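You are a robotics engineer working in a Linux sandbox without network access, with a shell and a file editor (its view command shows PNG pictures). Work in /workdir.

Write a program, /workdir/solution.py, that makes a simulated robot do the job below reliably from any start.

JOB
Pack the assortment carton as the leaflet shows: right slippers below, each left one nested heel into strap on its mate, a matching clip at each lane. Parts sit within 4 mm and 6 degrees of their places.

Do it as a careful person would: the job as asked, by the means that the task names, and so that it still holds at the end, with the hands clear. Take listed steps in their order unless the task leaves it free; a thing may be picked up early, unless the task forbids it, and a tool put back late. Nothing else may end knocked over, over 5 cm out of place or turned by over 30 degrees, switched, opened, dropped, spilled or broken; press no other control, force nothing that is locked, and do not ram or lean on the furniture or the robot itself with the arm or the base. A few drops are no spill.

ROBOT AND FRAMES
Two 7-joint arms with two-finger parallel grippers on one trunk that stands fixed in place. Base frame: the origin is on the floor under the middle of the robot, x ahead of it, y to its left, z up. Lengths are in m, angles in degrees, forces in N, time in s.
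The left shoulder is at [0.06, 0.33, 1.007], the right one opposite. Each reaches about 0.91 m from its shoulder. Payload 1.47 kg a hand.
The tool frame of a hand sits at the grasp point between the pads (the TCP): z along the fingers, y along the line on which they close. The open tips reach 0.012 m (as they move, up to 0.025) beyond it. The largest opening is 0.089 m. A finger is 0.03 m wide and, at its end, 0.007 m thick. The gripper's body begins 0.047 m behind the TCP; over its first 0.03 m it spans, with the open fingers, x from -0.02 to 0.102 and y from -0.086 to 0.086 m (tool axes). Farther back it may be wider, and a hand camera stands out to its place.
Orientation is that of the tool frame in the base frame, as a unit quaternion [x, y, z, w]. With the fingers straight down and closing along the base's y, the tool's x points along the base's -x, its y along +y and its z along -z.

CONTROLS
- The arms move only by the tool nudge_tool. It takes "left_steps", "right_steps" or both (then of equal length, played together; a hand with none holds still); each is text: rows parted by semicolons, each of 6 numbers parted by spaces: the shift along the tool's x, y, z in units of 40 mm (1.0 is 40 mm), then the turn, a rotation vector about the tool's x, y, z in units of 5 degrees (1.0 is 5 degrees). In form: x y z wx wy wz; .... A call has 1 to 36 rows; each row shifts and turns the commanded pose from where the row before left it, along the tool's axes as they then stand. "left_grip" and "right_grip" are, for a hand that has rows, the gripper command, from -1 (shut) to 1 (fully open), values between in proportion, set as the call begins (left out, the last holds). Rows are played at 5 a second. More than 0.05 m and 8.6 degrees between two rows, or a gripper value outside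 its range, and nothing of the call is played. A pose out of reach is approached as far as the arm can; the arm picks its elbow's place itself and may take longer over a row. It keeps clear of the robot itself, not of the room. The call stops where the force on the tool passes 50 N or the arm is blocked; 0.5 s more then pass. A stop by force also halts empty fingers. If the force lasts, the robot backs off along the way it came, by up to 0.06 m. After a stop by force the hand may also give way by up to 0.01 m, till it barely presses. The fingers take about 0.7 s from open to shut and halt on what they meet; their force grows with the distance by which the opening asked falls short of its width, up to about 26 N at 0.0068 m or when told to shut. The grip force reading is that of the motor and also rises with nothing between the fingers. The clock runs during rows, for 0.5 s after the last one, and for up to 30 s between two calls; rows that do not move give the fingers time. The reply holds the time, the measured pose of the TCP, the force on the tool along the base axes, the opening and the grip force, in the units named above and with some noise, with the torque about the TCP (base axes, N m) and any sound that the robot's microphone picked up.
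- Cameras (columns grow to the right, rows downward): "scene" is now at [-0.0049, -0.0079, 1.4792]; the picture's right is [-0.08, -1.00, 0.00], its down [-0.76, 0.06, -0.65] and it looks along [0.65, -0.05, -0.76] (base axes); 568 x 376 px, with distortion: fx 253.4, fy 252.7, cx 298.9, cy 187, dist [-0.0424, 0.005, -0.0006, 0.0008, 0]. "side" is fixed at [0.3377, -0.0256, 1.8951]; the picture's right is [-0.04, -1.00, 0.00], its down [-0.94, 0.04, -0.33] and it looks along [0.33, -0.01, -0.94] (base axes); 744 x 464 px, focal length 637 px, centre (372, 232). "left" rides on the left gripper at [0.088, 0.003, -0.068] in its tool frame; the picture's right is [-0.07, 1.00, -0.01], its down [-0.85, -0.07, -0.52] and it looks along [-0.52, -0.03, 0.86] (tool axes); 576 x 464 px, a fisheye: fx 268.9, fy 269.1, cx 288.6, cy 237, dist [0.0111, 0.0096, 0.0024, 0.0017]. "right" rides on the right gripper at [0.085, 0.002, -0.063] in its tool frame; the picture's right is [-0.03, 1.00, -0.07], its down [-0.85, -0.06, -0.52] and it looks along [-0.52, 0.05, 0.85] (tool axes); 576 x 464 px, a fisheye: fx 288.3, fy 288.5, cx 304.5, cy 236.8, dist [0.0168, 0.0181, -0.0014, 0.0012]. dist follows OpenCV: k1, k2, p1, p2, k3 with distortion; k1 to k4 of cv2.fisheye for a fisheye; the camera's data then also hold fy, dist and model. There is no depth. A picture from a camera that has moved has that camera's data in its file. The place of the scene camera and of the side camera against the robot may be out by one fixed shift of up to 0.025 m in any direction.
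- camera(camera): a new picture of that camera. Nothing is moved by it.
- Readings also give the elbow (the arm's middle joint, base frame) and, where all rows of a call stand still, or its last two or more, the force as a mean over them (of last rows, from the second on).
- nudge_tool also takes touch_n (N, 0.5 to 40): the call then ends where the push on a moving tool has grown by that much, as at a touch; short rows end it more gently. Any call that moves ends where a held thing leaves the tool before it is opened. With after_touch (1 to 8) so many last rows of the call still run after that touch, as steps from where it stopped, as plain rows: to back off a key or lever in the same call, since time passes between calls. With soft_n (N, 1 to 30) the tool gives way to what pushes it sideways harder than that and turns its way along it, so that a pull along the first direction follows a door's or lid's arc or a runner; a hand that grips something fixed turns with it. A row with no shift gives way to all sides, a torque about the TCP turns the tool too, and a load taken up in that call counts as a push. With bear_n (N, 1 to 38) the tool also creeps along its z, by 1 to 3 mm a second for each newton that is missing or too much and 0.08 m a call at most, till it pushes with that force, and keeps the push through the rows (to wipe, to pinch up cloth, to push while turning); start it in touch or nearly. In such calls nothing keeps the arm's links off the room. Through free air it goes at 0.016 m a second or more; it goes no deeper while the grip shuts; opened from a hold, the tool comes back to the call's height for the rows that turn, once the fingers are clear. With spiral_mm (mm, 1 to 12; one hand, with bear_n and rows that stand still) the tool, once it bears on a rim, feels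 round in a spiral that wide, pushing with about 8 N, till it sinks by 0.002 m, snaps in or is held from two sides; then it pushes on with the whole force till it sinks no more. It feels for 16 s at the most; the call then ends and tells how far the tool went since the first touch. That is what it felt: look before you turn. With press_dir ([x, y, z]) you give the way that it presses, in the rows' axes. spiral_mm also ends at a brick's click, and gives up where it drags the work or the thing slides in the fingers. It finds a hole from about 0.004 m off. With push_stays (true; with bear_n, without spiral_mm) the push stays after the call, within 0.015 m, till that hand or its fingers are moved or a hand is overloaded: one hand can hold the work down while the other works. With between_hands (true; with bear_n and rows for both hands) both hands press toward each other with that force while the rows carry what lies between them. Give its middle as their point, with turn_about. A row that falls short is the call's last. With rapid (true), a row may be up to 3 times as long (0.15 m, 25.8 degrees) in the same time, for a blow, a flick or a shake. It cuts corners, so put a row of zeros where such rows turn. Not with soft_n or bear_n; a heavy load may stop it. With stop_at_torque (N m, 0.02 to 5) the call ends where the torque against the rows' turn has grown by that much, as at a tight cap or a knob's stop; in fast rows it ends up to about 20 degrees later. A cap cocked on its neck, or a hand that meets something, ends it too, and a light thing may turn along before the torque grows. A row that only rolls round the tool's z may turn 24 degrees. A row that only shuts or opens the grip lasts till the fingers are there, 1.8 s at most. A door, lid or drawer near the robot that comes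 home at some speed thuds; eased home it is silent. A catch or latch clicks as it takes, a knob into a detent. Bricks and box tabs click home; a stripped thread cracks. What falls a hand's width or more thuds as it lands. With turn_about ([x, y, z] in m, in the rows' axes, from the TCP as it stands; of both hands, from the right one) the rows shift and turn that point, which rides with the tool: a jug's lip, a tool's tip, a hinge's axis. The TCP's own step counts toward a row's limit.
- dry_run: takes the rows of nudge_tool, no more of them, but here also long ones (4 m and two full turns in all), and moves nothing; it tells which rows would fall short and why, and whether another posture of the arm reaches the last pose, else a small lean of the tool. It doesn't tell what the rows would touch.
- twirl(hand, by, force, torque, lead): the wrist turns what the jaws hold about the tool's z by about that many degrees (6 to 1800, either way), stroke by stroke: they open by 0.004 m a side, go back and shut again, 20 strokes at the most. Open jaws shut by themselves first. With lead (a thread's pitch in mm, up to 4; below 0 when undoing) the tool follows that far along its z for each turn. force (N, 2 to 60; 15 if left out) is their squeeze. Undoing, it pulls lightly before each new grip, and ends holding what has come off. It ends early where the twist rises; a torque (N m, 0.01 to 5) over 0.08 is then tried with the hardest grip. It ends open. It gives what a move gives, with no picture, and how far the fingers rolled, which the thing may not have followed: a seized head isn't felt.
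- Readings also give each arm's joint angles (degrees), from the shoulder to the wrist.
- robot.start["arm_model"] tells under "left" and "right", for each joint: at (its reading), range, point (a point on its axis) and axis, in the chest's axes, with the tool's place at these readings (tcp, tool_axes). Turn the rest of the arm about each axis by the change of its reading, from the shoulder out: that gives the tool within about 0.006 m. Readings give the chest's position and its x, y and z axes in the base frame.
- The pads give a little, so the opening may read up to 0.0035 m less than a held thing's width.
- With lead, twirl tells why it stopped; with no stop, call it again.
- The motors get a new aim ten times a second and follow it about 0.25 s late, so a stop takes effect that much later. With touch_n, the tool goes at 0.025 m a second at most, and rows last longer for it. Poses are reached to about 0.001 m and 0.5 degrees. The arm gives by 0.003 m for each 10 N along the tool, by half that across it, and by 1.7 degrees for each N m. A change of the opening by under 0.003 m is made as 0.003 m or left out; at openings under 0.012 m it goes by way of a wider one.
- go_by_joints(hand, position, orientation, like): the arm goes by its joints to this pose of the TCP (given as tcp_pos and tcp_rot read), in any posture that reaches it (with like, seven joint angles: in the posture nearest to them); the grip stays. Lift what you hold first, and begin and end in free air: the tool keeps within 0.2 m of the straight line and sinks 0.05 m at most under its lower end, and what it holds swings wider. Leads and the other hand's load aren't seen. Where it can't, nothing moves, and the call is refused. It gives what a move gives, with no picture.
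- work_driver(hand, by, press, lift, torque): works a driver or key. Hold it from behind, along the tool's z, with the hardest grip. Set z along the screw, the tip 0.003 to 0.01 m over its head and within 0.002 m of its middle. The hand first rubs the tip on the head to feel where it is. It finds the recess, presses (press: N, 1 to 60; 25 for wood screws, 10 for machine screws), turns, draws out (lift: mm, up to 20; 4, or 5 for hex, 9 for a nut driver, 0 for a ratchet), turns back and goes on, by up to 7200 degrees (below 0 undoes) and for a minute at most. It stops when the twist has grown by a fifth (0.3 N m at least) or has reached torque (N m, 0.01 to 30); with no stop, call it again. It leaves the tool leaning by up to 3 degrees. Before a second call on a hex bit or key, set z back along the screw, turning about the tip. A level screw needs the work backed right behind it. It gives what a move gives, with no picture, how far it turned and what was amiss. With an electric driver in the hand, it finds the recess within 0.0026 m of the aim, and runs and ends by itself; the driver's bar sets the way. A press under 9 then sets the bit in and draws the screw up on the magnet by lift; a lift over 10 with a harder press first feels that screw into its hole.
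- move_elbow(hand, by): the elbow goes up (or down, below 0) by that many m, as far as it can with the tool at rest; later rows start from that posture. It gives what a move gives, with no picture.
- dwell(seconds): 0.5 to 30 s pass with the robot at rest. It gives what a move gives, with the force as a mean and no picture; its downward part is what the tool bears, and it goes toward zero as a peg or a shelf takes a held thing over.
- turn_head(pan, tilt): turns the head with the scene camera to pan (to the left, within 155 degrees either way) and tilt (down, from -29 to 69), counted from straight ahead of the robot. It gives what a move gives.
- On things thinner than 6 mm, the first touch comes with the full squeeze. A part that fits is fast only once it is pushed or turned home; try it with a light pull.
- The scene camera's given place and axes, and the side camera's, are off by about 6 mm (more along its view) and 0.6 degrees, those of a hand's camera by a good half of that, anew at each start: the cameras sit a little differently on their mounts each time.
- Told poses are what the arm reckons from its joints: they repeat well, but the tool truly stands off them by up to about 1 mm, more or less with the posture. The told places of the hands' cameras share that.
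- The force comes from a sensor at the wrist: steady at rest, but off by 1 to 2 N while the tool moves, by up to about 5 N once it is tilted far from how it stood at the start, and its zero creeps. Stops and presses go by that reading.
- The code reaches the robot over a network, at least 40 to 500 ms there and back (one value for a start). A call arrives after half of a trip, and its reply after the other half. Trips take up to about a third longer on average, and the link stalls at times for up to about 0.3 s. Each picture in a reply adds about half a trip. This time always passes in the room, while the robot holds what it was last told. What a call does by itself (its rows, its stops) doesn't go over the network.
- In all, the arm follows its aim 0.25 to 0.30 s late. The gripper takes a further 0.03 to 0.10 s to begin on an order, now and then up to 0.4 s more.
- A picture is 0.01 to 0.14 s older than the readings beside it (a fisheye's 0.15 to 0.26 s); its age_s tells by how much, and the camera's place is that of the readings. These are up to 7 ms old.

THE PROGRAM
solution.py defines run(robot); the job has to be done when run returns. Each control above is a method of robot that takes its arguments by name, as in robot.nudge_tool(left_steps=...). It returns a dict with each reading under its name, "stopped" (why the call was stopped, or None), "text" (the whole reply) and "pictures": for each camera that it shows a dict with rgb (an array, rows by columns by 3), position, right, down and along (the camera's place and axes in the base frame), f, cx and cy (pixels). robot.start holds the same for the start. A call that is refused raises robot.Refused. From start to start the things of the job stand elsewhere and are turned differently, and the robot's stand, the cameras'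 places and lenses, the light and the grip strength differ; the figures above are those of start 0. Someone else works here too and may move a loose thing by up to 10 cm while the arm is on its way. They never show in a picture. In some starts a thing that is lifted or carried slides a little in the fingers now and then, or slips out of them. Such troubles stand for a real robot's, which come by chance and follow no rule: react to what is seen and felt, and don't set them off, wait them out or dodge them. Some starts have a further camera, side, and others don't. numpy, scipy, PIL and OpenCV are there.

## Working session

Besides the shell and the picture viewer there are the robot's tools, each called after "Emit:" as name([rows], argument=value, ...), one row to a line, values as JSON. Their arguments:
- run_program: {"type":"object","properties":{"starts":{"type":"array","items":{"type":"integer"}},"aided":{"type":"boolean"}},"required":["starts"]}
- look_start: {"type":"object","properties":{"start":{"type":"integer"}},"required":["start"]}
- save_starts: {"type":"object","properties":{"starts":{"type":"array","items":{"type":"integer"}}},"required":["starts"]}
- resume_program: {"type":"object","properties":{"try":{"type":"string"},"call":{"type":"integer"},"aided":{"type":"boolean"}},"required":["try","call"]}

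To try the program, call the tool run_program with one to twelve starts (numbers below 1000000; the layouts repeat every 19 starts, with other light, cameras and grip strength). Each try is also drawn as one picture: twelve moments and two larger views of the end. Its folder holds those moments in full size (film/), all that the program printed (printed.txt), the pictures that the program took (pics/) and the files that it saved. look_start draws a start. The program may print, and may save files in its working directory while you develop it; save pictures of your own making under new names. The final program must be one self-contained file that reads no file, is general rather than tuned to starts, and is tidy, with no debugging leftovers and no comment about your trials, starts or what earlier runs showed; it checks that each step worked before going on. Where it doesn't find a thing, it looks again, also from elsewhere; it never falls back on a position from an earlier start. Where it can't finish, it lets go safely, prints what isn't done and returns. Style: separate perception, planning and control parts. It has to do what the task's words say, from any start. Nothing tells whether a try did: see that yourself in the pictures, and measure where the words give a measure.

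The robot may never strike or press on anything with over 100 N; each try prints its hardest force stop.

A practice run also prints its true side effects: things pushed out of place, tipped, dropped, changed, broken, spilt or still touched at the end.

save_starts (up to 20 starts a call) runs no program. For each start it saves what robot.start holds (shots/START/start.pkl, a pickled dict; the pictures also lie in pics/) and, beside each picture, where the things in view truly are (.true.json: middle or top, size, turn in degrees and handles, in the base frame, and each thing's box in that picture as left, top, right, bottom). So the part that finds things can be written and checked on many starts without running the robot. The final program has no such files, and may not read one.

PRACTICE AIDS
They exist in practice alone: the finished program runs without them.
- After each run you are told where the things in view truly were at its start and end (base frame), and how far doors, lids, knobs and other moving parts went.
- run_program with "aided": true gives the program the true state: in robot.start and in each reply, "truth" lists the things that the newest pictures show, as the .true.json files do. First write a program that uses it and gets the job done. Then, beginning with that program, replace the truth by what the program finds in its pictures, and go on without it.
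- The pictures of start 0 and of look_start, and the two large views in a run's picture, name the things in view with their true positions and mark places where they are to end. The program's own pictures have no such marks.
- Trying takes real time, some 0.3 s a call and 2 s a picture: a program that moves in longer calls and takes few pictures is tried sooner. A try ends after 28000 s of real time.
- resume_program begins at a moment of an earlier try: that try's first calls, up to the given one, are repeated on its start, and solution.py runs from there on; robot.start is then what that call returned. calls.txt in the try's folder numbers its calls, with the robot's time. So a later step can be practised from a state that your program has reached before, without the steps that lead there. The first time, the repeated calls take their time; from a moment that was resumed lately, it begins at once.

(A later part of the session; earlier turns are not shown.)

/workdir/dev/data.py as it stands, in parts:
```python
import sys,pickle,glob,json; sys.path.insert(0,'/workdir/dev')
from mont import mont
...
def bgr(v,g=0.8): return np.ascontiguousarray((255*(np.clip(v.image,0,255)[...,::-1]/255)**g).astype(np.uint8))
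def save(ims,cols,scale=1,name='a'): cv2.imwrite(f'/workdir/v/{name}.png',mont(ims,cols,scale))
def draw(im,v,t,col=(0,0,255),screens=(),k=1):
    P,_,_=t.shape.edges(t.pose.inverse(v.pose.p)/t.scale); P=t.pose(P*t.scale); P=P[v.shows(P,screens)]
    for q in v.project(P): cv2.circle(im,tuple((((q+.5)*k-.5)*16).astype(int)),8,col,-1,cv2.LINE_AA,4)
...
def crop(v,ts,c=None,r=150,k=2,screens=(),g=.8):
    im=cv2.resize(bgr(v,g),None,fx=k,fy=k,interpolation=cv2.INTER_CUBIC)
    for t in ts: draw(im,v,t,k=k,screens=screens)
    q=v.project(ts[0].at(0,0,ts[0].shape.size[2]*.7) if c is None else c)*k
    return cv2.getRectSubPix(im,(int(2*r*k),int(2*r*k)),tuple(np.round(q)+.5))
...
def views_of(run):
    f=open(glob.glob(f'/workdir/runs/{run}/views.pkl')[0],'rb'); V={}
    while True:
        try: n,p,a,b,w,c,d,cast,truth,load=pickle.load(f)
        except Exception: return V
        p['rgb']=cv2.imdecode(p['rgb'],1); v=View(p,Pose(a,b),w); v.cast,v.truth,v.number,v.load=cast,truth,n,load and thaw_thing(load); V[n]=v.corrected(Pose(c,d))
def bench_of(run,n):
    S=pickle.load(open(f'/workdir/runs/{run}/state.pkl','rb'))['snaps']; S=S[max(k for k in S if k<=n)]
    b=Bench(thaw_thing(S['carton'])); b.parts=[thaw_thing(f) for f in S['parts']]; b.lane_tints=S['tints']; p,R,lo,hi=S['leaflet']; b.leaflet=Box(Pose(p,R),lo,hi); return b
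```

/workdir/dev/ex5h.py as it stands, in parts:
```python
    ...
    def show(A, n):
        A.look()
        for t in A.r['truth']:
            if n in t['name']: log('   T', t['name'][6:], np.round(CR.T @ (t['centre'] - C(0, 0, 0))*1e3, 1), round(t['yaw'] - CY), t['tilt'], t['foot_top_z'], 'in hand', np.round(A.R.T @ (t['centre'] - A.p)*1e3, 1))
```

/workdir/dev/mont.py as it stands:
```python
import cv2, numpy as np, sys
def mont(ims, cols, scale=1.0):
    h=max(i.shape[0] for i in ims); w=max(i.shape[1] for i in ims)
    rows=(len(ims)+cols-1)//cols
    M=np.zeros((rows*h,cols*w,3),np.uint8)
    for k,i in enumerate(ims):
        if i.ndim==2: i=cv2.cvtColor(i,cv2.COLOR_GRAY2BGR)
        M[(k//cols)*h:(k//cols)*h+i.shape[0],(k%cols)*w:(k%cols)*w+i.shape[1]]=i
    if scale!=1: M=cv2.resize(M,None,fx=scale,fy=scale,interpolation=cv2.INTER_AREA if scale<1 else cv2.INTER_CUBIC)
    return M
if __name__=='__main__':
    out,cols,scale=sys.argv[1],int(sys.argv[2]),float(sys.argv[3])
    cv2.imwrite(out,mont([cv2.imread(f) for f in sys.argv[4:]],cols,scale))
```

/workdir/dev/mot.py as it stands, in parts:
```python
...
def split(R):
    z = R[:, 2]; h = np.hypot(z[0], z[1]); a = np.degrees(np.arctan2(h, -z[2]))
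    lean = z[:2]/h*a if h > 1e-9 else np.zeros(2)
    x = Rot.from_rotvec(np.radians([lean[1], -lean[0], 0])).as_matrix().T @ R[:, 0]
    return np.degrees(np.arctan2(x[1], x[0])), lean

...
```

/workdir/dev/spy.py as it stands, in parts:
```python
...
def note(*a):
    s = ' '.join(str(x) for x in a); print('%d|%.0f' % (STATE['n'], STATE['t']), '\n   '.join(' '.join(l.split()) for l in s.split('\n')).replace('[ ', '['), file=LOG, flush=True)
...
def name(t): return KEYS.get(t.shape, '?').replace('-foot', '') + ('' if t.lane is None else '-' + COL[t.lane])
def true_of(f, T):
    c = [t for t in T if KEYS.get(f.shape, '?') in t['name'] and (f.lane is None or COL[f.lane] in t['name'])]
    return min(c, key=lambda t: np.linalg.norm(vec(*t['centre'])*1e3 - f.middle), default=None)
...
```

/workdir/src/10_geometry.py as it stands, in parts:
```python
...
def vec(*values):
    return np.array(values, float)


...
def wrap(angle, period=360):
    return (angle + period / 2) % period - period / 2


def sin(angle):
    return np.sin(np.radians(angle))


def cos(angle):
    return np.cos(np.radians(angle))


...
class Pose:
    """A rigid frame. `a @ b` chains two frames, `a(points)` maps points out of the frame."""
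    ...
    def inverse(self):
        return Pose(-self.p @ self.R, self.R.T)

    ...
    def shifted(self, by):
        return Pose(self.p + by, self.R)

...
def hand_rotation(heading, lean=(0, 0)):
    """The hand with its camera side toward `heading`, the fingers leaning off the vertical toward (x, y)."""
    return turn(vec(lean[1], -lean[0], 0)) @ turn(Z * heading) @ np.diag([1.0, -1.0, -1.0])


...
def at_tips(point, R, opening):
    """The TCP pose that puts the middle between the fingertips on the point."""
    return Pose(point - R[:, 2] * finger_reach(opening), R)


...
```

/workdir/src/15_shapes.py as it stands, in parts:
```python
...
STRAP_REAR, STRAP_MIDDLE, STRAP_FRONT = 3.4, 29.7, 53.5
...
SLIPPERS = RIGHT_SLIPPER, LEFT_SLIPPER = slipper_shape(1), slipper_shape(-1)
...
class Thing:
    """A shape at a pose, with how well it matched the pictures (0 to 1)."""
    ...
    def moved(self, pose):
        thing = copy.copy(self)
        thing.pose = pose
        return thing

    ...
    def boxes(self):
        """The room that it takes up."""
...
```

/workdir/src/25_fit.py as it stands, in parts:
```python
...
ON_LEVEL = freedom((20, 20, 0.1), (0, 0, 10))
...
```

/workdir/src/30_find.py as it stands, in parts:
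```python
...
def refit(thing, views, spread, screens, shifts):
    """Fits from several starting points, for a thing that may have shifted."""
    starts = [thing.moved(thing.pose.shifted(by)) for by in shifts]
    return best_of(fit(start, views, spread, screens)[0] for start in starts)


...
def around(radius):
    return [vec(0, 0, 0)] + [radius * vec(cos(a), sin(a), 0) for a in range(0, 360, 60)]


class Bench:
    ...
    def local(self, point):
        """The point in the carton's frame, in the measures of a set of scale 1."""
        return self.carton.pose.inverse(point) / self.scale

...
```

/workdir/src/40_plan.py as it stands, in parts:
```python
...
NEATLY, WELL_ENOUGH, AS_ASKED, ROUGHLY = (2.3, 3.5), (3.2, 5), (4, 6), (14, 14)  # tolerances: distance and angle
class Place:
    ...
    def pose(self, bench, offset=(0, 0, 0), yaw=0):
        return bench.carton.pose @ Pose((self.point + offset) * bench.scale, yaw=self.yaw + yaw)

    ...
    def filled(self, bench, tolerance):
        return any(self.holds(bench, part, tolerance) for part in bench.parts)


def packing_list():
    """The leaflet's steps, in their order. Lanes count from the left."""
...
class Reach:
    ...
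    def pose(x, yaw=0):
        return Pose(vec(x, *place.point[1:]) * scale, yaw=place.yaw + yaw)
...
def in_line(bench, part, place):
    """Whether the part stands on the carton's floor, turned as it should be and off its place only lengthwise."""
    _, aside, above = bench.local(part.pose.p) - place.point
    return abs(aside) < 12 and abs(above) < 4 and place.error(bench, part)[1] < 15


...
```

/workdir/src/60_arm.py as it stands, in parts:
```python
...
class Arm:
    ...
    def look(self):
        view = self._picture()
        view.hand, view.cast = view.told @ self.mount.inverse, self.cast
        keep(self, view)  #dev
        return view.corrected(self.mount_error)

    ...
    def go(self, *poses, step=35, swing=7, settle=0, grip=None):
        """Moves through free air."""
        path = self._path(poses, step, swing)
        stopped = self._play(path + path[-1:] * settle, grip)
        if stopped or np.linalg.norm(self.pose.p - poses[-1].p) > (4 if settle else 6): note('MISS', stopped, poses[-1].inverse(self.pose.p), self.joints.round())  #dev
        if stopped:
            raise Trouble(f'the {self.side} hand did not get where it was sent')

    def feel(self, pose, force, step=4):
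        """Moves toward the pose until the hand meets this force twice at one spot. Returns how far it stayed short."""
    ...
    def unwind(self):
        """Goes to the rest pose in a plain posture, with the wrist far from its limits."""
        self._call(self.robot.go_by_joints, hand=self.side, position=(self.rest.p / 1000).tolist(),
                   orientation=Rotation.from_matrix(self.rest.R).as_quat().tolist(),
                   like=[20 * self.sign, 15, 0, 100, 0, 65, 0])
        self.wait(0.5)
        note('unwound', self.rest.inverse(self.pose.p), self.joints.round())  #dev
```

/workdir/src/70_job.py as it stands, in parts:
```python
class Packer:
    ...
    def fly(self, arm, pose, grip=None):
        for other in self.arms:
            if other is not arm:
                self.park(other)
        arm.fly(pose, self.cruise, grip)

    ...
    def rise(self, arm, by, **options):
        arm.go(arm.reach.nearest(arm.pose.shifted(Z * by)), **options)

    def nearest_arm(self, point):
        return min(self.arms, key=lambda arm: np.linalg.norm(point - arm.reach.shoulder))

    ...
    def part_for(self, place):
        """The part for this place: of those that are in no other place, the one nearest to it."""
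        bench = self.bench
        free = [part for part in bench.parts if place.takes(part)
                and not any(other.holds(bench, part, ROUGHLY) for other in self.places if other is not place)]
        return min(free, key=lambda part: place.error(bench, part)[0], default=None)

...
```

Emit:
run_program(starts=[103,104,107,111], aided=true)

```text
start 103: the program ran to its end; ended at 1516 s after 609 calls; force stops 0; side effects: none; picture: runs/024_start103/film.png
truly, at the start (base frame, m): slotted end piece middle [0.667, -0.274, 0.755], turned -2.0 degrees; slotted end piece middle [0.682, -0.333, 0.755], turned -10.0 degrees; card divider middle [0.727, 0.168, 0.766], turned -175.0 degrees; card divider middle [0.73, 0.14, 0.766], turned -175.0 degrees; card divider middle [0.732, 0.113, 0.766], turned -175.0 degrees; small pink right-foot slipper middle [0.598, 0.299, 0.755], turned -6.0 degrees; small pink left-foot slipper middle [0.618, -0.502, 0.755], turned -4.0 degrees; pink size clip middle [0.691, -0.368, 0.745], turned -9.0 degrees; small green right-foot slipper middle [0.887, -0.46, 0.755], turned -14.0 degrees; small green left-foot slipper middle [0.676, 0.297, 0.755], turned -6.0 degrees; green size clip middle [0.795, -0.411, 0.745], turned 178.0 degrees; small blue right-foot slipper middle [0.717, -0.504, 0.755], turned -16.0 degrees; small blue left-foot slipper middle [0.781, 0.296, 0.755], turned 172.0 degrees; blue size clip middle [0.561, -0.363, 0.745], turned 129.0 degrees; small white right-foot slipper middle [0.889, 0.27, 0.755], turned 174.0 degrees; small white left-foot slipper middle [0.534, -0.495, 0.755], turned 11.0 degrees
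truly, at the end (base frame, m): slotted end piece middle [0.819, -0.102, 0.759], turned -95.0 degrees; slotted end piece middle [0.555, -0.081, 0.759], turned 85.0 degrees; card divider middle [0.693, -0.017, 0.765], turned 175.0 degrees; card divider middle [0.686, -0.092, 0.765], turned 175.0 degrees; card divider middle [0.681, -0.167, 0.765], turned 175.0 degrees; small pink right-foot slipper middle [0.729, 0.016, 0.759], turned -94.0 degrees; small pink left-foot slipper middle [0.664, 0.023, 0.777], turned 84.0 degrees; pink size clip middle [0.554, 0.032, 0.798], turned 85.0 degrees; small green right-foot slipper middle [0.722, -0.059, 0.759], turned -94.0 degrees; small green left-foot slipper middle [0.656, -0.051, 0.777], turned 85.0 degrees; green size clip middle [0.548, -0.043, 0.798], turned -95.0 degrees; small blue right-foot slipper middle [0.716, -0.134, 0.759], turned -94.0 degrees; small blue left-foot slipper middle [0.651, -0.126, 0.777], turned 84.0 degrees; blue size clip middle [0.542, -0.118, 0.798], turned -95.0 degrees; small white right-foot slipper middle [0.71, -0.209, 0.759], turned -94.0 degrees; small white left-foot slipper middle [0.646, -0.202, 0.777], turned 84.0 degrees
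The carton is packed.

start 104: the program ran to its end; ended at 1569 s after 565 calls; force stops 0; side effects: none; picture: runs/024_start104/film.png
truly, at the start (base frame, m): slotted end piece middle [0.642, -0.237, 0.761], turned -8.0 degrees; slotted end piece middle [0.634, -0.296, 0.761], turned -4.0 degrees; card divider middle [0.758, 0.197, 0.771], turned -176.0 degrees; card divider middle [0.76, 0.171, 0.771], turned -176.0 degrees; card divider middle [0.762, 0.145, 0.771], turned -176.0 degrees; small pink right-foot slipper middle [0.548, -0.484, 0.761], turned 164.0 degrees; small pink left-foot slipper middle [0.738, -0.468, 0.761], turned -13.0 degrees; pink size clip middle [0.634, -0.33, 0.751], turned 172.0 degrees; small green right-foot slipper middle [0.896, -0.336, 0.761], turned 18.0 degrees; small green left-foot slipper middle [0.551, 0.325, 0.761], turned -172.0 degrees; green size clip middle [0.692, -0.354, 0.751], turned 19.0 degrees; small blue right-foot slipper middle [0.722, 0.313, 0.761], turned -10.0 degrees; small blue left-foot slipper middle [0.638, -0.435, 0.761], turned 2.0 degrees; blue size clip middle [0.573, -0.335, 0.751], turned 174.0 degrees; small white right-foot slipper middle [0.86, 0.362, 0.761], turned 4.0 degrees; small white left-foot slipper middle [0.634, 0.316, 0.761], turned 16.0 degrees
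truly, at the end (base frame, m): slotted end piece middle [0.806, -0.048, 0.765], turned -91.0 degrees; slotted end piece middle [0.552, -0.044, 0.765], turned 89.0 degrees; card divider middle [0.679, 0.026, 0.77], turned 179.0 degrees; card divider middle [0.678, -0.046, 0.77], turned 179.0 degrees; card divider middle [0.677, -0.118, 0.77], turned 179.0 degrees; small pink right-foot slipper middle [0.712, 0.061, 0.765], turned -89.0 degrees; small pink left-foot slipper middle [0.738, -0.468, 0.761], turned -13.0 degrees; pink size clip middle [0.634, -0.33, 0.751], turned 172.0 degrees; small green right-foot slipper middle [0.578, -0.112, 0.821], turned 7.0 degrees; small green left-foot slipper middle [0.551, 0.325, 0.761], turned -172.0 degrees; green size clip middle [0.692, -0.354, 0.751], turned 19.0 degrees; small blue right-foot slipper middle [0.644, -0.086, 0.813], turned -64.0 degrees; small blue left-foot slipper middle [0.638, -0.435, 0.761], turned 2.0 degrees; blue size clip middle [0.573, -0.335, 0.751], turned 174.0 degrees; small white right-foot slipper middle [0.643, -0.024, 0.811], turned 10.0 degrees; small white left-foot slipper middle [0.634, 0.316, 0.761], turned 16.0 degrees
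Stopped: the right slipper of lane 2 could not be brought into its place.
Not in place: right slipper of lane 2, right slipper of lane 3, right slipper of lane 4, left slipper of lane 1, left slipper of lane 2, left slipper of lane 3, left slipper of lane 4, clip of lane 1, clip of lane 2, clip of lane 3, clip of lane 4.

start 107: the program ran to its end; ended at 1867 s after 866 calls; force stops 0; side effects: none; picture: runs/024_start107/film.png
truly, at the start (base frame, m): slotted end piece middle [0.687, -0.179, 0.766], turned 5.0 degrees; slotted end piece middle [0.727, -0.216, 0.766], turned 1.0 degrees; card divider middle [0.633, 0.277, 0.776], turned -180.0 degrees; card divider middle [0.654, 0.251, 0.776], turned -180.0 degrees; card divider middle [0.654, 0.225, 0.776], turned -180.0 degrees; small pink right-foot slipper middle [0.59, -0.376, 0.766], turned -179.0 degrees; small pink left-foot slipper middle [0.542, 0.436, 0.766], turned -149.0 degrees; pink size clip middle [0.892, -0.185, 0.756], turned -2.0 degrees; small green right-foot slipper middle [0.891, -0.332, 0.766], turned 6.0 degrees; small green left-foot slipper middle [0.834, 0.454, 0.766], turned -165.0 degrees; green size clip middle [0.622, -0.28, 0.756], turned -5.0 degrees; small blue right-foot slipper middle [0.675, -0.378, 0.766], turned -171.0 degrees; small blue left-foot slipper middle [0.774, -0.369, 0.766], turned 3.0 degrees; blue size clip middle [0.731, -0.273, 0.756], turned -25.0 degrees; small white right-foot slipper middle [0.641, 0.41, 0.766], turned 178.0 degrees; small white left-foot slipper middle [0.747, 0.416, 0.766], turned -180.0 degrees
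truly, at the end (base frame, m): slotted end piece middle [0.828, 0.048, 0.77], turned -87.0 degrees; slotted end piece middle [0.572, 0.033, 0.77], turned 93.0 degrees; card divider middle [0.696, 0.112, 0.776], turned -177.0 degrees; card divider middle [0.7, 0.041, 0.776], turned -177.0 degrees; card divider middle [0.704, -0.032, 0.776], turned -177.0 degrees; small pink right-foot slipper middle [0.726, 0.152, 0.77], turned -82.0 degrees; small pink left-foot slipper middle [0.662, 0.149, 0.787], turned 93.0 degrees; pink size clip middle [0.892, -0.185, 0.756], turned -2.0 degrees; small green right-foot slipper middle [0.73, 0.079, 0.77], turned -81.0 degrees; small green left-foot slipper middle [0.666, 0.074, 0.787], turned 92.0 degrees; green size clip middle [0.622, -0.28, 0.756], turned -5.0 degrees; small blue right-foot slipper middle [0.727, 0.006, 0.77], turned -80.0 degrees; small blue left-foot slipper middle [0.668, 0.004, 0.787], turned 92.0 degrees; blue size clip middle [0.731, -0.273, 0.756], turned -25.0 degrees; small white right-foot slipper middle [0.737, -0.068, 0.77], turned -87.0 degrees; small white left-foot slipper middle [0.677, -0.07, 0.787], turned 92.0 degrees
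Stopped: the right slipper of lane 4 could not be brought into its place.
Not in place: right slipper of lane 3, right slipper of lane 4, clip of lane 1, clip of lane 2, clip of lane 3, clip of lane 4.

start 111: the program ran to its end; ended at 1770 s after 768 calls; force stops 0; side effects: none; picture: runs/024_start111/film.png
truly, at the start (base frame, m): slotted end piece middle [0.692, -0.284, 0.766], turned -10.0 degrees; slotted end piece middle [0.664, -0.318, 0.766], turned -9.0 degrees; card divider middle [0.688, 0.154, 0.777], turned 169.0 degrees; card divider middle [0.682, 0.127, 0.777], turned 169.0 degrees; card divider middle [0.677, 0.1, 0.777], turned 169.0 degrees; small pink right-foot slipper middle [0.603, 0.343, 0.766], turned 12.0 degrees; small pink left-foot slipper middle [0.513, -0.52, 0.766], turned 172.0 degrees; pink size clip middle [0.691, -0.383, 0.756], turned 41.0 degrees; small green right-foot slipper middle [0.883, -0.495, 0.766], turned -11.0 degrees; small green left-foot slipper middle [0.687, 0.291, 0.766], turned -7.0 degrees; green size clip middle [0.869, -0.36, 0.756], turned -139.0 degrees; small blue right-foot slipper middle [0.9, 0.263, 0.766], turned 179.0 degrees; small blue left-foot slipper middle [0.684, -0.537, 0.766], turned 171.0 degrees; blue size clip middle [0.763, -0.375, 0.756], turned -172.0 degrees; small white right-foot slipper middle [0.618, -0.467, 0.766], turned -10.0 degrees; small white left-foot slipper middle [0.797, 0.28, 0.766], turned -163.0 degrees
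truly, at the end (base frame, m): slotted end piece middle [0.825, -0.104, 0.77], turned -96.0 degrees; slotted end piece middle [0.56, -0.076, 0.77], turned 84.0 degrees; card divider middle [0.701, -0.015, 0.776], turned 174.0 degrees; card divider middle [0.692, -0.09, 0.776], turned 174.0 degrees; card divider middle [0.684, -0.165, 0.776], turned 174.0 degrees; small pink right-foot slipper middle [0.736, 0.019, 0.77], turned -95.0 degrees; small pink left-foot slipper middle [0.672, 0.026, 0.788], turned 84.0 degrees; pink size clip middle [0.561, 0.037, 0.809], turned 84.0 degrees; small green right-foot slipper middle [0.729, -0.056, 0.77], turned -93.0 degrees; small green left-foot slipper middle [0.663, -0.049, 0.788], turned 84.0 degrees; green size clip middle [0.554, -0.04, 0.809], turned -96.0 degrees; small blue right-foot slipper middle [0.722, -0.134, 0.77], turned -95.0 degrees; small blue left-foot slipper middle [0.656, -0.126, 0.788], turned 83.0 degrees; blue size clip middle [0.546, -0.114, 0.809], turned -96.0 degrees; small white right-foot slipper middle [0.713, -0.208, 0.77], turned -96.0 degrees; small white left-foot slipper middle [0.648, -0.2, 0.788], turned 84.0 degrees
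Stopped: the far end piece could not be brought into its place.
Not in place: far end piece.
```

```bash
cd /workdir && ./sm 024; ./ats 024 '[RL]\d'; for s in 103 107 111; do grep -h " mate " runs/024_start$s/log.txt | head -14 | sed 's/|[0-9]* mate//' | tr '\n' ' '; echo; done
```

```text
# 103 609|1515 OK 0.57 real 1075s slides 3 | 180 R1 TEXT; 180 R1 MISS; 180 R1 left hand did not get ; 186 R1 TEXT; 186 R1 MISS; 186 R1 left hand did not get ; 194 R1 TEXT; 194 R1 MISS; 194 R1 left hand did not get ; 200 R2 TEXT; 200 R2 MISS; 200 R2 left hand did not get ; 281 R4 TEXT; 281 R4 MISS 
# 104 565|1568 FAIL 134.79 real 1237s slides 2 | 214 R2 part slipped out of fi; 288 R3 part slipped out of fi; 294 R3 TEXT; 294 R3 MISS; 294 R3 right hand did not get; 309 R4 MISS; 314 R4 part met on its way do; 316 R4 again part slipped out; 449 R3 part is not where it s; 515 R4 part is not where it s | BAD right-green d177.2 a98.1; right-blue d81.9 a56.9; right-white d153.0 a113.7 (11)
# 107 866|1866 FAIL 117.12 real 1553s slides 4 | 143 RD part is not where it s; 153 RD no hand can take part; 192 LD part is not where it s; 201 LD no hand can take part; 295 R1 fingers met on their w++; 580 R3 fingers met on their w++; 679 R4 no hand can take part | BAD right-pink d4.6 a4.4; right-blue d6.1 a6.4; left-pink d4.9 a1.2 (8)
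# 111 768|1769 OK 0.82 real 1431s slides 1 | 99 NEP part slipped out of fi; 437 L4 fingers met on their w; 440 L4 part is not where it s; 593 FEP part is not where it s 
103 R1pu!!pu!; R2pu!pu(-92,-81,57,90)pu(-65,2.7,1.2)(-0.8,-0.7,-0.3); R3pu(-53,0.8,0.1)(0.5,-0.8,0.2); R4pu!pu!pu!; R1pu!pu(-62,2.6,2.1)(0.3,0.0,-0.4); R4pu(-88,83,57,-91)pu(-51,-0.7,-0.8)(0.1,-0.5,-0.5); L1ne(0.4,-0.1,-0.9); L2ne(3.4,0.6,-2.0)sh(-1.8,0.5,-0.5); L3ne(-0.4,0.8,-0.9); L4ne(0.3,0.4,-1.5)
104 R1pu(-71,3.0,2.9)(1.1,-1.5,1.5); R2pu!; R3pu!!; R4pu!!; R2; R3sh!; R4sh!; R2
107 R1pu(-91,-66,57,-91)pu(-64,0.0,1.3)(2.1,2.0,4.6)!; R2pu(-91,-82,57,90)pu(-52,1.8,3.3)(2.0,1.9,4.5)(-0.2,1.5,4.5); R3pu(-72,2.6,2.3)(1.0,0.5,4.1)(-0.6,-0.3,4.3); R4pu(-88,153,57,-91)pu(-68,2.5,1.9)(-1.1,0.9,0.3); L1ne(3.2,0.8,-0.3)sh(0.3,1.9,-0.1); R1!!; L2pu(-27,-66,40,90)ne(-0.4,-0.5,-1.2); L3ne(3.1,0.5,-0.4); R3(-10,-1.8,3.4)!!!(-14,1.1,2.9,2.5); L3sh(-6.2,3.7,-2.5)sh(-3.0,2.8,-2.3)sh(-2.4,2.3,-1.5); L4ne(2.1,1.2,-0.4); R4!
111 R1pu(-72,1.7,3.1)(-0.2,0.6,0.2); R2pu(-91,-82,57,91)pu(-54,2.4,2.1)(0.6,-0.4,0.0); R3pu(-89,8.8,57,-91)pu(-53,1.2,0.2)(0.9,-1.5,0.2); R4pu(-52,-0.1,-0.2)(0.7,-0.9,-0.2); L1ne(0.7,0.9,0.2); L2ne(3.7,0.8,-0.3)sh(-0.3,0.7,0.4); L3ne(1.0,-0.4,-0.8); L4ne!pu!pu(40,155,40,90)ne(2.2,1.3,-1.2)sh(0.3,0.5,0.1)
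408 [0.4 -0.5 -17. ] -0.7 431 [-0.8 -2.3 -17. ] 0.5 449 [-0.7 -1.2 -17. ] 0.2 473 [-0.1 -0. -17. ] -1.0 495 [0.6 -1.1 -17. ] -0.2 
473 [0.6 1.8 -17. ] 4.7 491 [1.9 1.6 -17. ] 5.3 520 [-0.6 1.5 -17. ] 4.1 542 [0.8 1.4 -17. ] 4.9 566 [-0.9 6.2 -17. ] -3.1 577 [-5.3 0.1 17. ] -1.1 604 [-8.7 2.1 17. ] -1.9 620 [-9.9 3.2 -13.9] 4.7 638 [-8.5 2.4 -14. ] 3.8 653 [-7.7 2.7 -14.2] 5.5 676 [-3.6 0.6 -11.2] -1.8 
370 [-0.6 0.4 -17. ] 0.5 392 [1. -0.1 -17. ] 1.3 410 [0.4 0.3 -17. ] 2.2 431 [1.3 -1.2 -17. ] -0.3 464 [0.3 -0.9 -17. ] -0.2 486 [0.2 -0.6 -17. ] -0.7 504 [0.2 -0.9 -17. ] -0.2 
```

```bash
cd /workdir && ./seg 024_start103 168 186 230; echo; ./seg 024_start111 88 112; echo; ./seg 024_start111 570 600
```

```text
172|433 track divider 0.77 [0.7 0.2 0.1] t0 T[-0.5 0.1 -0.1] y-0.3 t0
172|433 at [0.7 0.2 0.1] 0.1
172|433 == right slipper 1
172|433 carry left put_slipper lean 0 w53 gcost 2 cost 14 [-32 113 14] -90 t8
174|438 track right-pink 0.78 [0.3 -0.1 -0 ] t0 T[-0.9 -1.4 -0.1] y-0.0 t0
178|449 grip w44.7/8 [14 70 -49 58 -123 -76 141] twist -7 slack 175
180|453 TEXT left hand out of reach, approached as far as the arm can: row 5 (row 5: joint 6 at its end (1 is at the shoulder); short by 0.006 m and 2.0 degrees) [11 71 -53 28 -124 -93 146]
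180|453 MISS it fell short [-248.5 97.4 -16.6] [11 71 -53 28 -124 -93 146]
180|453 TROUBLE the left hand did not get where it was sent
185|467 == right slipper 1
186|470 TEXT left hand out of reach, approached as far as the arm can: row 8 (row 8: joint 6, 7 at its end (1 is at the shoulder); short by 0.012 m and 2.0 degrees) [-16 56 -17 31 -165 -94 174]
186|470 MISS it fell short [-2.4 9.8 7 ] [-16 56 -17 31 -165 -94 174]
186|470 TROUBLE the left hand did not get where it was sent
186|470 == right slipper 1
186|470 carry left put_slipper lean 0 w53 gcost 2 cost 14 [-32 113 14] -90 t8

91|217 track piece 0.63 [-0.1 0.1 -0 ] t0 T[1.5 0.5 -1 ] y-0.1 t0
91|217 at [0.1 0.1 -0 ] 0.0
91|217 == near end piece
91|217 carry right put_end_piece lean 0 w16 gcost 0 cost 15 [-57 0 4] 65 t0
93|221 track piece 0.90 [0 -0.3 -0 ] t0 T[-0.5 -0.6 -0.9] y-0.3 t0
96|229 grip w15.1/28 [5 38 -5 94 4 48 7] twist -10 slack 120
98|234 STOP r15 LEFT w0.0 [-0.3 -0.3 0.6] [15 36 11 82 -7 63 -32]
98|234 EXTRA {'heard': 'thud'}
98|234 TEXT heard: thud [15 36 11 82 -7 63 -32]
99|236 TROUBLE the part has slipped out of the fingers
99|236 == near end piece
105|245 recover piece 0.55 [640 -75 743] t0 T[-1.8 -0.1 3 ] y-0.4 t0 piece 0.87 [640 -76 747] t0 T[-1.4 0 -1 ] y-0.3 t0
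105|245 == near end piece
105|245 carry right put_end_piece lean 0 w16 gcost 0 cost 15 [-57 0 4] 65 t0
107|255 track piece 0.89 [-0.2 0.1 -0 ] t0 T[-1.2 -0 -1 ] y-0.2 t0
110|263 grip w15.6/28 [17 43 9 85 -8 52 -31] twist 35 slack 91

572|1267 track divider 0.87 [-0.4 -1.1 -0 ] t0 T[0.1 0.4 -0.9] y-0.2 t0
572|1267 track right-blue 0.69 [0.9 -0.1 -0 ] t0 T[0.8 -0.8 -1.1] y0.3 t0
572|1267 track right-white 0.70 [0.2 -0.5 -0 ] t0 T[0.5 -0.8 -1.1] y-0.0 t0
572|1267 track left-blue 0.71 [0 -0.2 -0 ] t0 T[-1.3 -0.6 -0.6] y-0.3 t0
572|1267 track left-white 0.73 [0.1 0.3 -0 ] t0 T[-0.8 -1.2 -0.6] y-0.2 t0
572|1267 track clip-blue 0.82 [0.2 -0.4 -0 ] t0 T[-0.6 0.4 -1.4] y-1.1 t0
572|1267 track clip-white 0.85 [0.2 -0.1 -0 ] t0 -
577|1282 track piece 0.69 [0.6 3.2 -3.9] t0 T[-1.2 -3.6 2.7] y-0.2 t0
577|1282 track piece 0.87 [0.9 -0.5 -0 ] t0 T[-0.8 0 -1.1] y-0.0 t0
577|1282 track divider 0.85 [0.9 -0.4 0 ] t0 T[-1.2 0.3 -0.9] y-0.2 t0
577|1282 track divider 0.78 [-0.6 -0.6 0.1] t0 T[-0.2 0.4 -1 ] y-0.1 t0
577|1282 track right-pink 0.63 [-0.1 0.4 -0 ] t0 T[0.7 -0.9 -1.2] y0.2 t0
577|1282 track right-green 0.68 [0.1 0.7 -0 ] t0 T[-0.2 -1.2 -1.2] y-0.1 t0
577|1282 track left-pink 0.68 [0.3 -0.5 -0 ] t0 T[-1.3 -1.2 -0.8] y-0.4 t0
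577|1282 track left-green 0.64 [0.4 0.2 -0 ] t0 T[-0.7 -1.9 -0.7] y-0.4 t1
577|1282 track clip-pink 0.86 [0.2 -0.1 -0 ] t0 T[-0.7 0.4 -1.4] y0.2 t0
577|1282 track clip-green 0.86 [0.1 -0.1 -0 ] t0 T[-1 -0.7 -1.5] y0.3 t0
577|1282 == far end piece
585|1306 felt [-0.3 0.5 -14.4] [-0.1 -0.1 0.2] 1 True
587|1308 felt [-0.4 0.3 -59.8] [-0.1 -0.1 0.2] 1 True
593|1318 track piece 0.44 [-1.8 -2.2 0 ] t0 T[1.5 -0.9 2.7] y0.2 t0
593|1318 TROUBLE the part is not where it should be
593|1318 == far end piece
599|1325 recover
599|1325 == far end piece
```

```bash
cd /workdir && ./seg 024_start107 130 166; echo; ./seg 024_start107 270 300
```

```text
132|302 grip w2.9/23 [16 29 -6 112 0 25 11] twist 10 slack 184
135|307 load divider w2.9/23 m0.62 [-0.6 -0.8 -0.3] [-0 0 -0.3] assumed T[0.5 0.2 0.5] y0.0 t0 seen T[1.1 1 0.8] y0.3 t0 own t0
143|322 track divider 0.44 [-1.2 -2.8 -0 ] t0 T[0.2 1.8 0.4] y-0.4 t0
143|322 TROUBLE the part is not where it should be
143|322 == right divider
150|335 recover divider 0.55 [561 15 743] t0 T[-56.8 -138.5 4.5] y89.5 t0
150|335 == right divider
153|350 TROUBLE no hand can take the part
153|350 == right divider
159|359 recover divider 0.58 [713 -33 743] t0 T[-9.6 0.5 4.5] y-0.7 t0 divider 0.65 [631 271 748] t0 T[2.2 3.3 0.7] y0.1 t3 divider 0.64 [700 -33 748]
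159|359 == middle divider
159|359 carry left put_divider lean 15 w3 gcost 5 cost 5 [0 0 4] 0 t0
161|368 track divider 0.86 [-0.2 -5.9 -0 ] t0 T[0.6 3 0.8] y0.0 t5
164|376 grip w2.9/23 [21 29 -13 112 8 25 3] twist 8 slack 187

278|605 track right-pink 0.67 [-0 -1.1 -0 ] t0 T[-1.1 -0.9 -0.1] y-0.2 t0
278|605 at [-63.9 0 -0 ] 1.3
278|605 == right slipper 1
289|624 track right-pink 0.56 [-2 2.1 0 ] t0 T[-0.9 -1.6 0 ] y-0.3 t0
289|624 at [2.1 2 0 ] 4.6
289|624 == right slipper 1
295|639 felt [4.3 -0 -11.4] [0.2 0.2 0 ] 1 True
295|639 TROUBLE the fingers met something on their way down
296|640 == right slipper 2
296|640 carry right put_slipper lean 30 w75 gcost 30 cost 54 [-59 -42 60] 0 t0
299|649 track right-green 0.72 [0.2 -0.4 0 ] t0 T[-0.4 -0.1 -0 ] y-0.2 t0
```

```bash
cd /workdir && cat > dev/show.py <<'EOF'
"""python dev/show.py 024_start107 141 143 [k=scale] : views by call number with the known things drawn"""
import sys; sys.path.insert(0,'/workdir/dev')
from data import *
run=sys.argv[1]; V=views_of(run); ims=[]; opt=dict(a.split('=') for a in sys.argv[2:] if '=' in a)
for n in (int(a) for a in sys.argv[2:] if '=' not in a):
    n=max(k for k in V if k<=n); v=V[n]; im=bgr(v)
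    if opt.get('d'):
        b=bench_of(run,n)
        for t in b.parts: draw(im,v,t,screens=b.boxes(t))
    cv2.putText(im,str(n),(5,20),0,0.6,(0,255,255),2); ims.append(im)
save(ims,int(opt.get('c',2)),float(opt.get('k',1)))
EOF
python dev/show.py 024_start107 141 143 287 289 k=0.9
```

```text
(no output)
```

View /workdir/v/a.png

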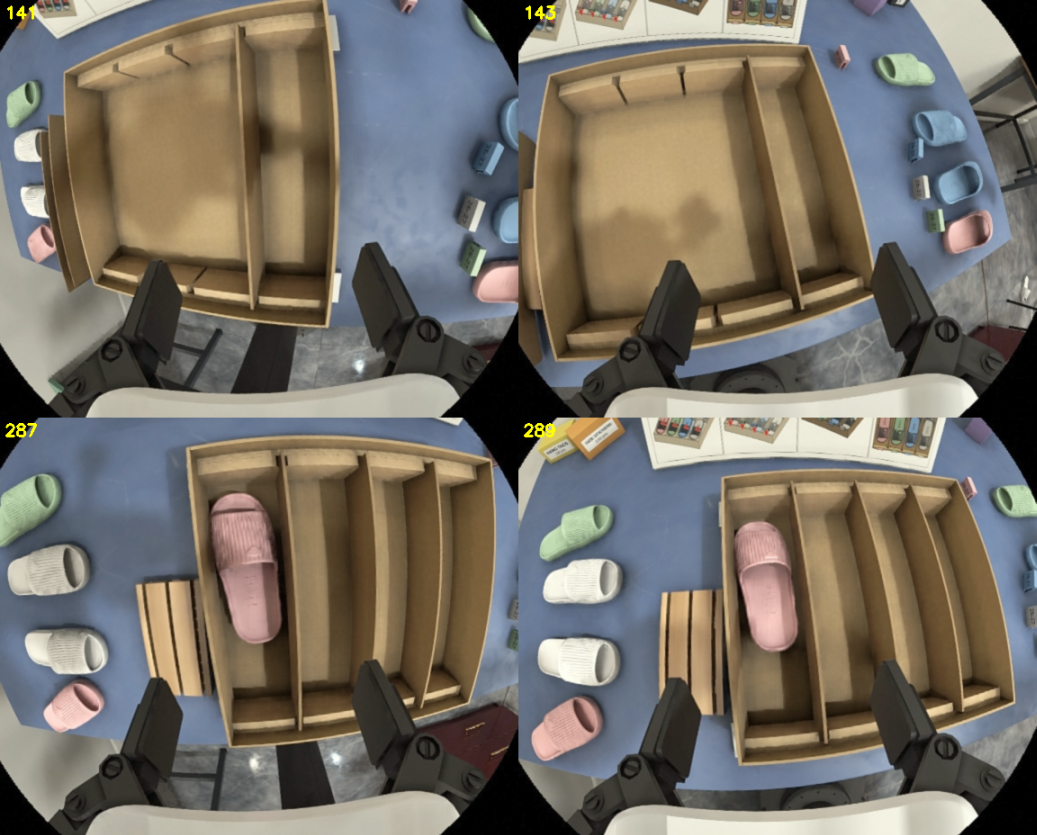

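```bash
cd /workdir && cat > dev/ex8.py <<'EOF'
def test(P):
    b=P.bench; s=b.scale
    place=next(p for p in P.places if p.shape is RIGHT_SLIPPER and P.part_for(p) and in_line(b,P.part_for(p),p) and not p.filled(b,ROUGHLY)); part=P.part_for(place); arm=P.nearest_arm(place.pose(b).p)
    bias=[None]
    def truth():
        t=true_of(part,arm.look().truth); pose=Pose(vec(*t['centre'])*1e3,yaw=t['yaw'])@Pose((0,1.0,-23*s))
        if bias[0] is None: bias[0]=part.pose.p-pose.p
        part.pose=pose.shifted(bias[0]); return '(%.1f %.1f %.1f)'%(*(b.local(part.pose.p)-place.point)[:2],wrap(part.pose.yaw-place.pose(b).yaw))
    def push(pose,w,x,z,lean): return pose@at_tips(vec(x,STRAP_REAR*s-(15-(44*s-z)*sin(lean))/cos(lean),z),hand_rotation(90,(0,lean)),w)
    def pull(pose,lean,y=53.5,z=22): return pose@at_tips(vec(0,y,z)*s+15*vec(0,cos(lean),sin(lean))+Y*4*sin(lean),hand_rotation(90,(0,lean)),20)
    truth()
    for k,(w,x,z,lean) in enumerate([(20,-.7,29,20),(20,-3,29,20),(20,2,29,20),(6,0,29,20),(32,0,29,20),(20,0,29,12),(20,0,35,20),(20,0,29,30),(12,0,29,20),(38,0,27,20)]):
        a=(w,x,z,lean); out=[]
        start=push(part.pose@Pose(-Y*14),*a); P.fly(arm,start.shifted(Z*60),w); out.append(truth()); arm.feel(push(part.pose@Pose(-Y*14),*a),4); arm.feel(push(part.pose,*a),4)
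        for back in (30,12,0):
            arm.feel(push(place.pose(b)@Pose(-Y*back),*a),5); out.append(truth())
        arm.go(arm.pose.shifted(-12*b.carton.pose.R[:,0]),step=6); P.rise(arm,35)
        along=(b.local(part.pose.p)-place.point)[0]; y,zz=((53.5,22),(46,27))[k%2]
        st=pull(part.pose@Pose(Y*min(3,88.6*s-along-(y*s+28)-1.5)),30,y,zz); arm.go(st@Pose(-Z*32),grip=20,settle=3); short=arm.feel(st,4); out.append('| %.0f'%short)
        for back in (0,15,48):
            arm.feel(pull(place.pose(b,(-back,(back>20)*(2,-2,0)[k%3],0),(back>20)*(3,3,-3,-3)[k%4]),30,y,zz),5); out.append(truth())
        P.rise(arm,40); note('R',a,*out)
EOF
./resume runs/024_start107 278 dev/ex8.py
```

```text
1799 solution.py
```

Emit:
resume_program(try="024_start107", call=278, aided=true)

```text
start 107: the program ran to its end; ended at 870 s after 224 calls; force stops 0; side effects: none; picture: runs/025_start107/film.png
truly, at the start (base frame, m): slotted end piece middle [0.687, -0.179, 0.766], turned 5.0 degrees; slotted end piece middle [0.727, -0.216, 0.766], turned 1.0 degrees; card divider middle [0.633, 0.277, 0.776], turned -180.0 degrees; card divider middle [0.654, 0.251, 0.776], turned -180.0 degrees; card divider middle [0.654, 0.225, 0.776], turned -180.0 degrees; small pink right-foot slipper middle [0.59, -0.376, 0.766], turned -179.0 degrees; small pink left-foot slipper middle [0.542, 0.436, 0.766], turned -149.0 degrees; pink size clip middle [0.892, -0.185, 0.756], turned -2.0 degrees; small green right-foot slipper middle [0.891, -0.332, 0.766], turned 6.0 degrees; small green left-foot slipper middle [0.834, 0.454, 0.766], turned -165.0 degrees; green size clip middle [0.622, -0.28, 0.756], turned -5.0 degrees; small blue right-foot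 slipper middle [0.675, -0.378, 0.766], turned -171.0 degrees; small blue left-foot slipper middle [0.774, -0.369, 0.766], turned 3.0 degrees; blue size clip middle [0.731, -0.273, 0.756], turned -25.0 degrees; small white right-foot slipper middle [0.641, 0.41, 0.766], turned 178.0 degrees; small white left-foot slipper middle [0.747, 0.416, 0.766], turned -180.0 degrees
truly, at the end (base frame, m): slotted end piece middle [0.827, 0.047, 0.77], turned -86.0 degrees; slotted end piece middle [0.571, 0.03, 0.77], turned 94.0 degrees; card divider middle [0.693, 0.111, 0.776], turned -176.0 degrees; card divider middle [0.699, 0.039, 0.776], turned -176.0 degrees; card divider middle [0.703, -0.033, 0.776], turned -176.0 degrees; small pink right-foot slipper middle [0.678, 0.143, 0.77], turned -79.0 degrees; small pink left-foot slipper middle [0.542, 0.436, 0.766], turned -149.0 degrees; pink size clip middle [0.892, -0.185, 0.756], turned -2.0 degrees; small green right-foot slipper middle [0.891, -0.332, 0.766], turned 6.0 degrees; small green left-foot slipper middle [0.834, 0.454, 0.766], turned -165.0 degrees; green size clip middle [0.622, -0.28, 0.756], turned -5.0 degrees; small blue right-foot slipper middle [0.675, -0.378, 0.766], turned -171.0 degrees; small blue left-foot slipper middle [0.774, -0.369, 0.766], turned 3.0 degrees; blue size clip middle [0.731, -0.273, 0.756], turned -25.0 degrees; small white right-foot slipper middle [0.641, 0.41, 0.766], turned 178.0 degrees; small white left-foot slipper middle [0.747, 0.416, 0.766], turned -180.0 degrees
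```

```bash
cd /workdir && grep -h " R (\|STOP\|Error" runs/025_*/log.txt | cut -d' ' -f3-; ./seg 024_start104 206 230; ./seg 024_start104 280 330 130
```

```text
(20, -0.7, 29, 20) (-63.9 0.0 1.1) (-27.4 -1.4 2.1) (-10.0 -0.6 3.1) (2.2 -0.4 4.1) | 1 (1.2 -0.3 4.1) (-14.2 -2.3 6.1) (-46.9 -4.0 10.1)
(20, -3, 29, 20) (-47.9 -4.0 10.1) (-27.2 0.5 -0.9) (-10.0 0.4 -1.9) (3.2 -0.5 0.1) | 1 (1.2 -0.4 0.1) (-12.2 -2.5 1.1) (-43.8 -3.3 4.1)
(20, 2, 29, 20) (-44.8 -3.3 4.1) (-29.4 -1.2 5.1) (-10.0 -0.5 6.1) (1.1 -1.3 7.1) | 0 (0.1 -1.2 6.1) (-13.3 -3.3 8.1) (-47.0 -6.1 8.1)
(6, 0, 29, 20) (-48.0 -5.0 8.1) (-31.4 -1.1 4.1) (-12.1 -0.4 3.1) (0.2 -0.2 3.1) | 1 (-1.9 -1.1 3.1) (-13.2 -2.4 4.1) (-42.8 -3.4 5.1)
(32, 0, 29, 20) (-42.8 -3.4 5.1) (-28.0 4.7 0.1) (-12.6 6.6 -3.9) (-0.4 5.8 -3.9) | 1 (-1.5 5.8 -3.9) (-15.8 4.8 -1.9) (-49.6 1.1 2.1)
(20, 0, 29, 12) (-49.6 1.1 2.1) (-28.3 -0.3 3.1) (-12.1 -1.4 3.1) (1.2 -0.3 3.1) | 1 (-0.9 -1.2 2.1) (-12.1 -1.4 3.1) (-44.7 -2.2 7.1)
(20, 0, 35, 20) (-44.7 -2.2 7.1) (-29.1 2.8 3.1) (-12.7 5.6 -2.9) (-1.5 5.8 -4.9) | 1 (-2.5 5.9 -3.9) (-15.8 4.8 -2.9) (-48.5 2.0 0.1)
(20, 0, 29, 30) (-48.5 2.0 0.1) (-28.3 -0.3 3.1) (-9.0 0.4 3.1) (2.3 1.7 4.1) | 0 (-2.0 -2.1 3.1) (-14.2 -2.3 3.1) (-44.1 -8.4 4.1)
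(12, 0, 29, 20) (-44.1 -8.4 4.1) (-29.5 -2.3 1.1) (-11.1 -1.5 1.1) (0.0 -2.3 1.1) | 1 (0.0 -2.3 1.1) (-14.3 -3.3 5.1) (-48.1 -6.0 7.1)
(38, 0, 27, 20) (-48.1 -6.0 7.1) (-46.0 -6.2 6.1) (-45.0 -6.3 6.1) (-45.0 -6.3 6.1) | 1 (-48.1 -6.0 7.1) (-48.1 -6.0 7.1) (-49.1 -6.0 7.1)
207|542 track right-green 0.72 [-0.8 0.3 0 ] t0 T[0.4 -0 0.5] y1.0 t0
211|554 grip w63.6/6 [12 75 -20 46 21 30 -23] twist 17 slack 15
213|563 STOP r23 LEFT w61.2 [-1.3 0.1 0.7] [81 43 -55 107 10 28 30]
214|564 TROUBLE the part has slipped out of the fingers
215|566 == right slipper 2
224|586 recover
224|586 == right slipper 2
230|601 recover
230|601 == right slipper 2
283|754 grip w41.1/6 [-5 44 0 88 22 37 -31] twist -11 slack 105
286|762 load right-blue w41.1/3 m0.64 [1.4 -0.2 13.8] [-13.1 -20.3 0.9] assumed T[1.1 -0.8 13.9] y4.1 t16 seen T[-0.3 -0.7 0.1] y3
288|767 TROUBLE the part has slipped out of the fingers
288|767 == right slipper 3
294|781 TEXT right hand out of reach, approached as far as the arm can: row 1 (row 1: the arm can't take that pose from this postu
294|781 MISS it fell short [-8.3 104.2 24.7] [27 -1 -2 144 14 -5 10]
294|781 TROUBLE the right hand did not get where it was sent
294|781 == right slipper 3
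300|790 recover right-blue 0.52 [770 124 734] t20 T[166.1 -116.7 116.2] y1.5 t66
300|790 == right slipper 4
300|790 carry left put_slipper lean 25 w75 gcost 25 cost 33 [-59 -42 60] 0 t0
303|804 track right-white 0.76 [-0.5 1.4 0 ] t0 T[0 -1.6 0.5] y0.4 t0
307|816 grip w63.1/4 [-8 71 -1 46 23 41 -17] twist 0 slack 13
309|826 MISS None [3.2 1.5 -3.7] [44 32 -11 103 8 17 30]
310|826 load right-white w72.8/27 m0.74 [1.2 0 8.3] [-9 4.6 -0.2] assumed T[0.7 -0.6 9.8] y0.3 t10 seen T[-0.6 -0.9 1.3] y0.9 t10 
312|830 felt [6.8 1.1 -4.6] [-4.1 -1.4 -2.5] 1 True
314|833 felt [24 5 -35.9] [-3.7 -1.2 -2 ] 1 True
314|833 TROUBLE the part met something on its way down
316|841 TROUBLE again the part has slipped out of the fingers
317|843 == right slipper 4
326|861 recover
```

```bash
cd /workdir
cat > /tmp/t.py <<'EOF'
import sys; sys.path.insert(0,'/workdir/dev')
from data import *
V=views_of('025_start107'); b=bench_of('024_start107',278); part=next(p for p in b.parts if name(p)=='right-pink'); s=b.scale; rng=np.random.default_rng(0); E=[]
for i,(n,v) in enumerate(V.items()):
    t=true_of(part,v.truth); pose=Pose(vec(*t['centre'])*1e3,yaw=t['yaw'])@Pose((0,1.0,-23*s)); pose.p[2]=part.pose.p[2]
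    f=refit(part.moved(pose@Pose(np.r_[rng.normal(0,1.5,2),0],yaw=rng.normal(0,3))),[v],ON_LEVEL,b.boxes(part),around(3)); e=pose.inverse@f.pose
    E.append((i%7,f.match,e.p[0],e.p[1],e.yaw))
E=np.array(E)
for k in range(7): print(k,E[E[:,0]==k,1:].mean(0),E[E[:,0]==k,1:].std(0),E[E[:,0]==k,1].min().round(2))
EOF
python /tmp/t.py; cat > dev/cases.py <<'EOF'
"""lists the searches made in runs, with the true state of the part"""
import sys,re; sys.path.insert(0,'/workdir/dev')
from data import *
def cases(pattern):
    for d in sorted(glob.glob('/workdir/runs/'+pattern)):
        run=d.split('/')[-1]; V=None; seen=set()
        for l in open(d+'/log.txt'):
            m=re.match(r'(\d+)\|\d+ (== (.*)|recover)',l)
            if m and m[3]: place=next((p for p in packing_list() if p.name==m[3].strip()),None)
            elif m:
                V=V or views_of(run); n=int(m[1]); vs=[V[k] for k in sorted(V) if k<=n][-3:]
                f=Thing(place.shape,Pose(vs[0].pose((0,-29,290))),1); f.lane=place.lane; t=true_of(f,[t for v in vs for t in v.truth or []])
                key=(place.name,t and tuple(np.round(t['centre'],2)))
                if key not in seen: seen.add(key); yield run,n,place,vs,f.pose.p,t
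if __name__=='__main__':
    for run,n,place,vs,spot,t in cases(sys.argv[1]): print(run[:3],run[9:],n,place.name[:5],place.lane,spot[:2].round(),t and (np.round(vec(*t['centre'])*1e3-spot),t['tilt']))
EOF
python dev/cases.py '02[24]*' | sed 's/\. */ /g' | grep -v ", 0)"
```

```text
0 [0.6 2.1 1.2 1.5] [0.1 1.3 0.5 1.3] 0.48
1 [ 0.7  0.6 -0.2  0.4] [0.  0.4 0.2 0.5] 0.64
2 [ 0.6  1.1  0.2 -0.2] [0.1 0.7 0.4 0.8] 0.5
3 [0.6 0.7 0.2 0.2] [0.  0.4 0.3 1. ] 0.53
4 [ 0.6  0.3 -0.  -0.4] [0.  0.8 0.8 1.4] 0.52
5 [0.5 3.  0.4 2. ] [0.1 0.9 1.9 1.2] 0.43
6 [0.5 1.7 0.8 1.3] [0.1 2.6 0.2 1.3] 0.36
022 100 503 left  2 [660 -25 ] (array([16 , -5 , 33 ]), 20)
022 101 357 left  0 [664 -13 ] (array([ 8 ,  4 , 29 ]), 20)
022 101 575 left  1 [653 -83 ] (array([ 17 , -12 ,  32 ]), 20)
022 101 811 left  3 [ 626 -232 ] (array([10 , -0 , 29 ]), 20)
022 102 551 clip  0 [ 688 -308 ] (array([ 37 , -34 , -15 ]), 90)
022 105 659 clip  3 [ 558 -231 ] None
022 107 308 right 0 [646 62 ] (array([ -80 , -559 ,  231 ]), 60)
022 107 577 right 3 [637 79 ] (array([10 ,  0 , 54 ]), 19)
022 108 206 right 0 [620 212 ] (array([  24 , -109 ,   17 ]), 34)
022 108 416 left  2 [782 237 ] (array([-8 ,  9 , 14 ]), 11)
022 111 297 right 2 [ 626 -121 ] (array([-13 ,  20 ,  55 ]), 57)
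022 111 679 clip  3 [ 524 -279 ] None
024 104 300 right 2 [676 -48 ] (array([-16 , -31 ,  65 ]), 66)
024 104 326 right 3 [675 -49 ] (array([-32 ,  25 ,  59 ]), 52)
024 104 446 right 2 [676 -50 ] (array([-32 , -36 ,  62 ]), 50)
024 107 198 left  None [632 276 ] (array([ 1 , -8 , 18 ]), 6)
```

```bash
cd /workdir && cat > /tmp/t.py <<'EOF'
import sys; sys.path.insert(0,'/workdir/dev')
from cases import *
ims=[]
for run,n,place,vs,spot,t in cases('02[24]*'):
    if (run[9:],n) in (('104',224),('104',300),('104',326),('102',551),('105',659),('111',679),('111',297),('108',206)):
        v=vs[0] if place.shape in SLIPPERS else vs[1]; c=vec(*t['centre'])*1e3 if t else spot; r=100 if place.shape in SLIPPERS else 50
        im=crop(v,[],c,r,130/r); cv2.putText(im,'%s %d'%(run[9:],n),(5,15),0,0.5,(0,255,255),1); ims.append(im)
save(ims,4)
EOF
python /tmp/t.py
```

```text
(no output)
```

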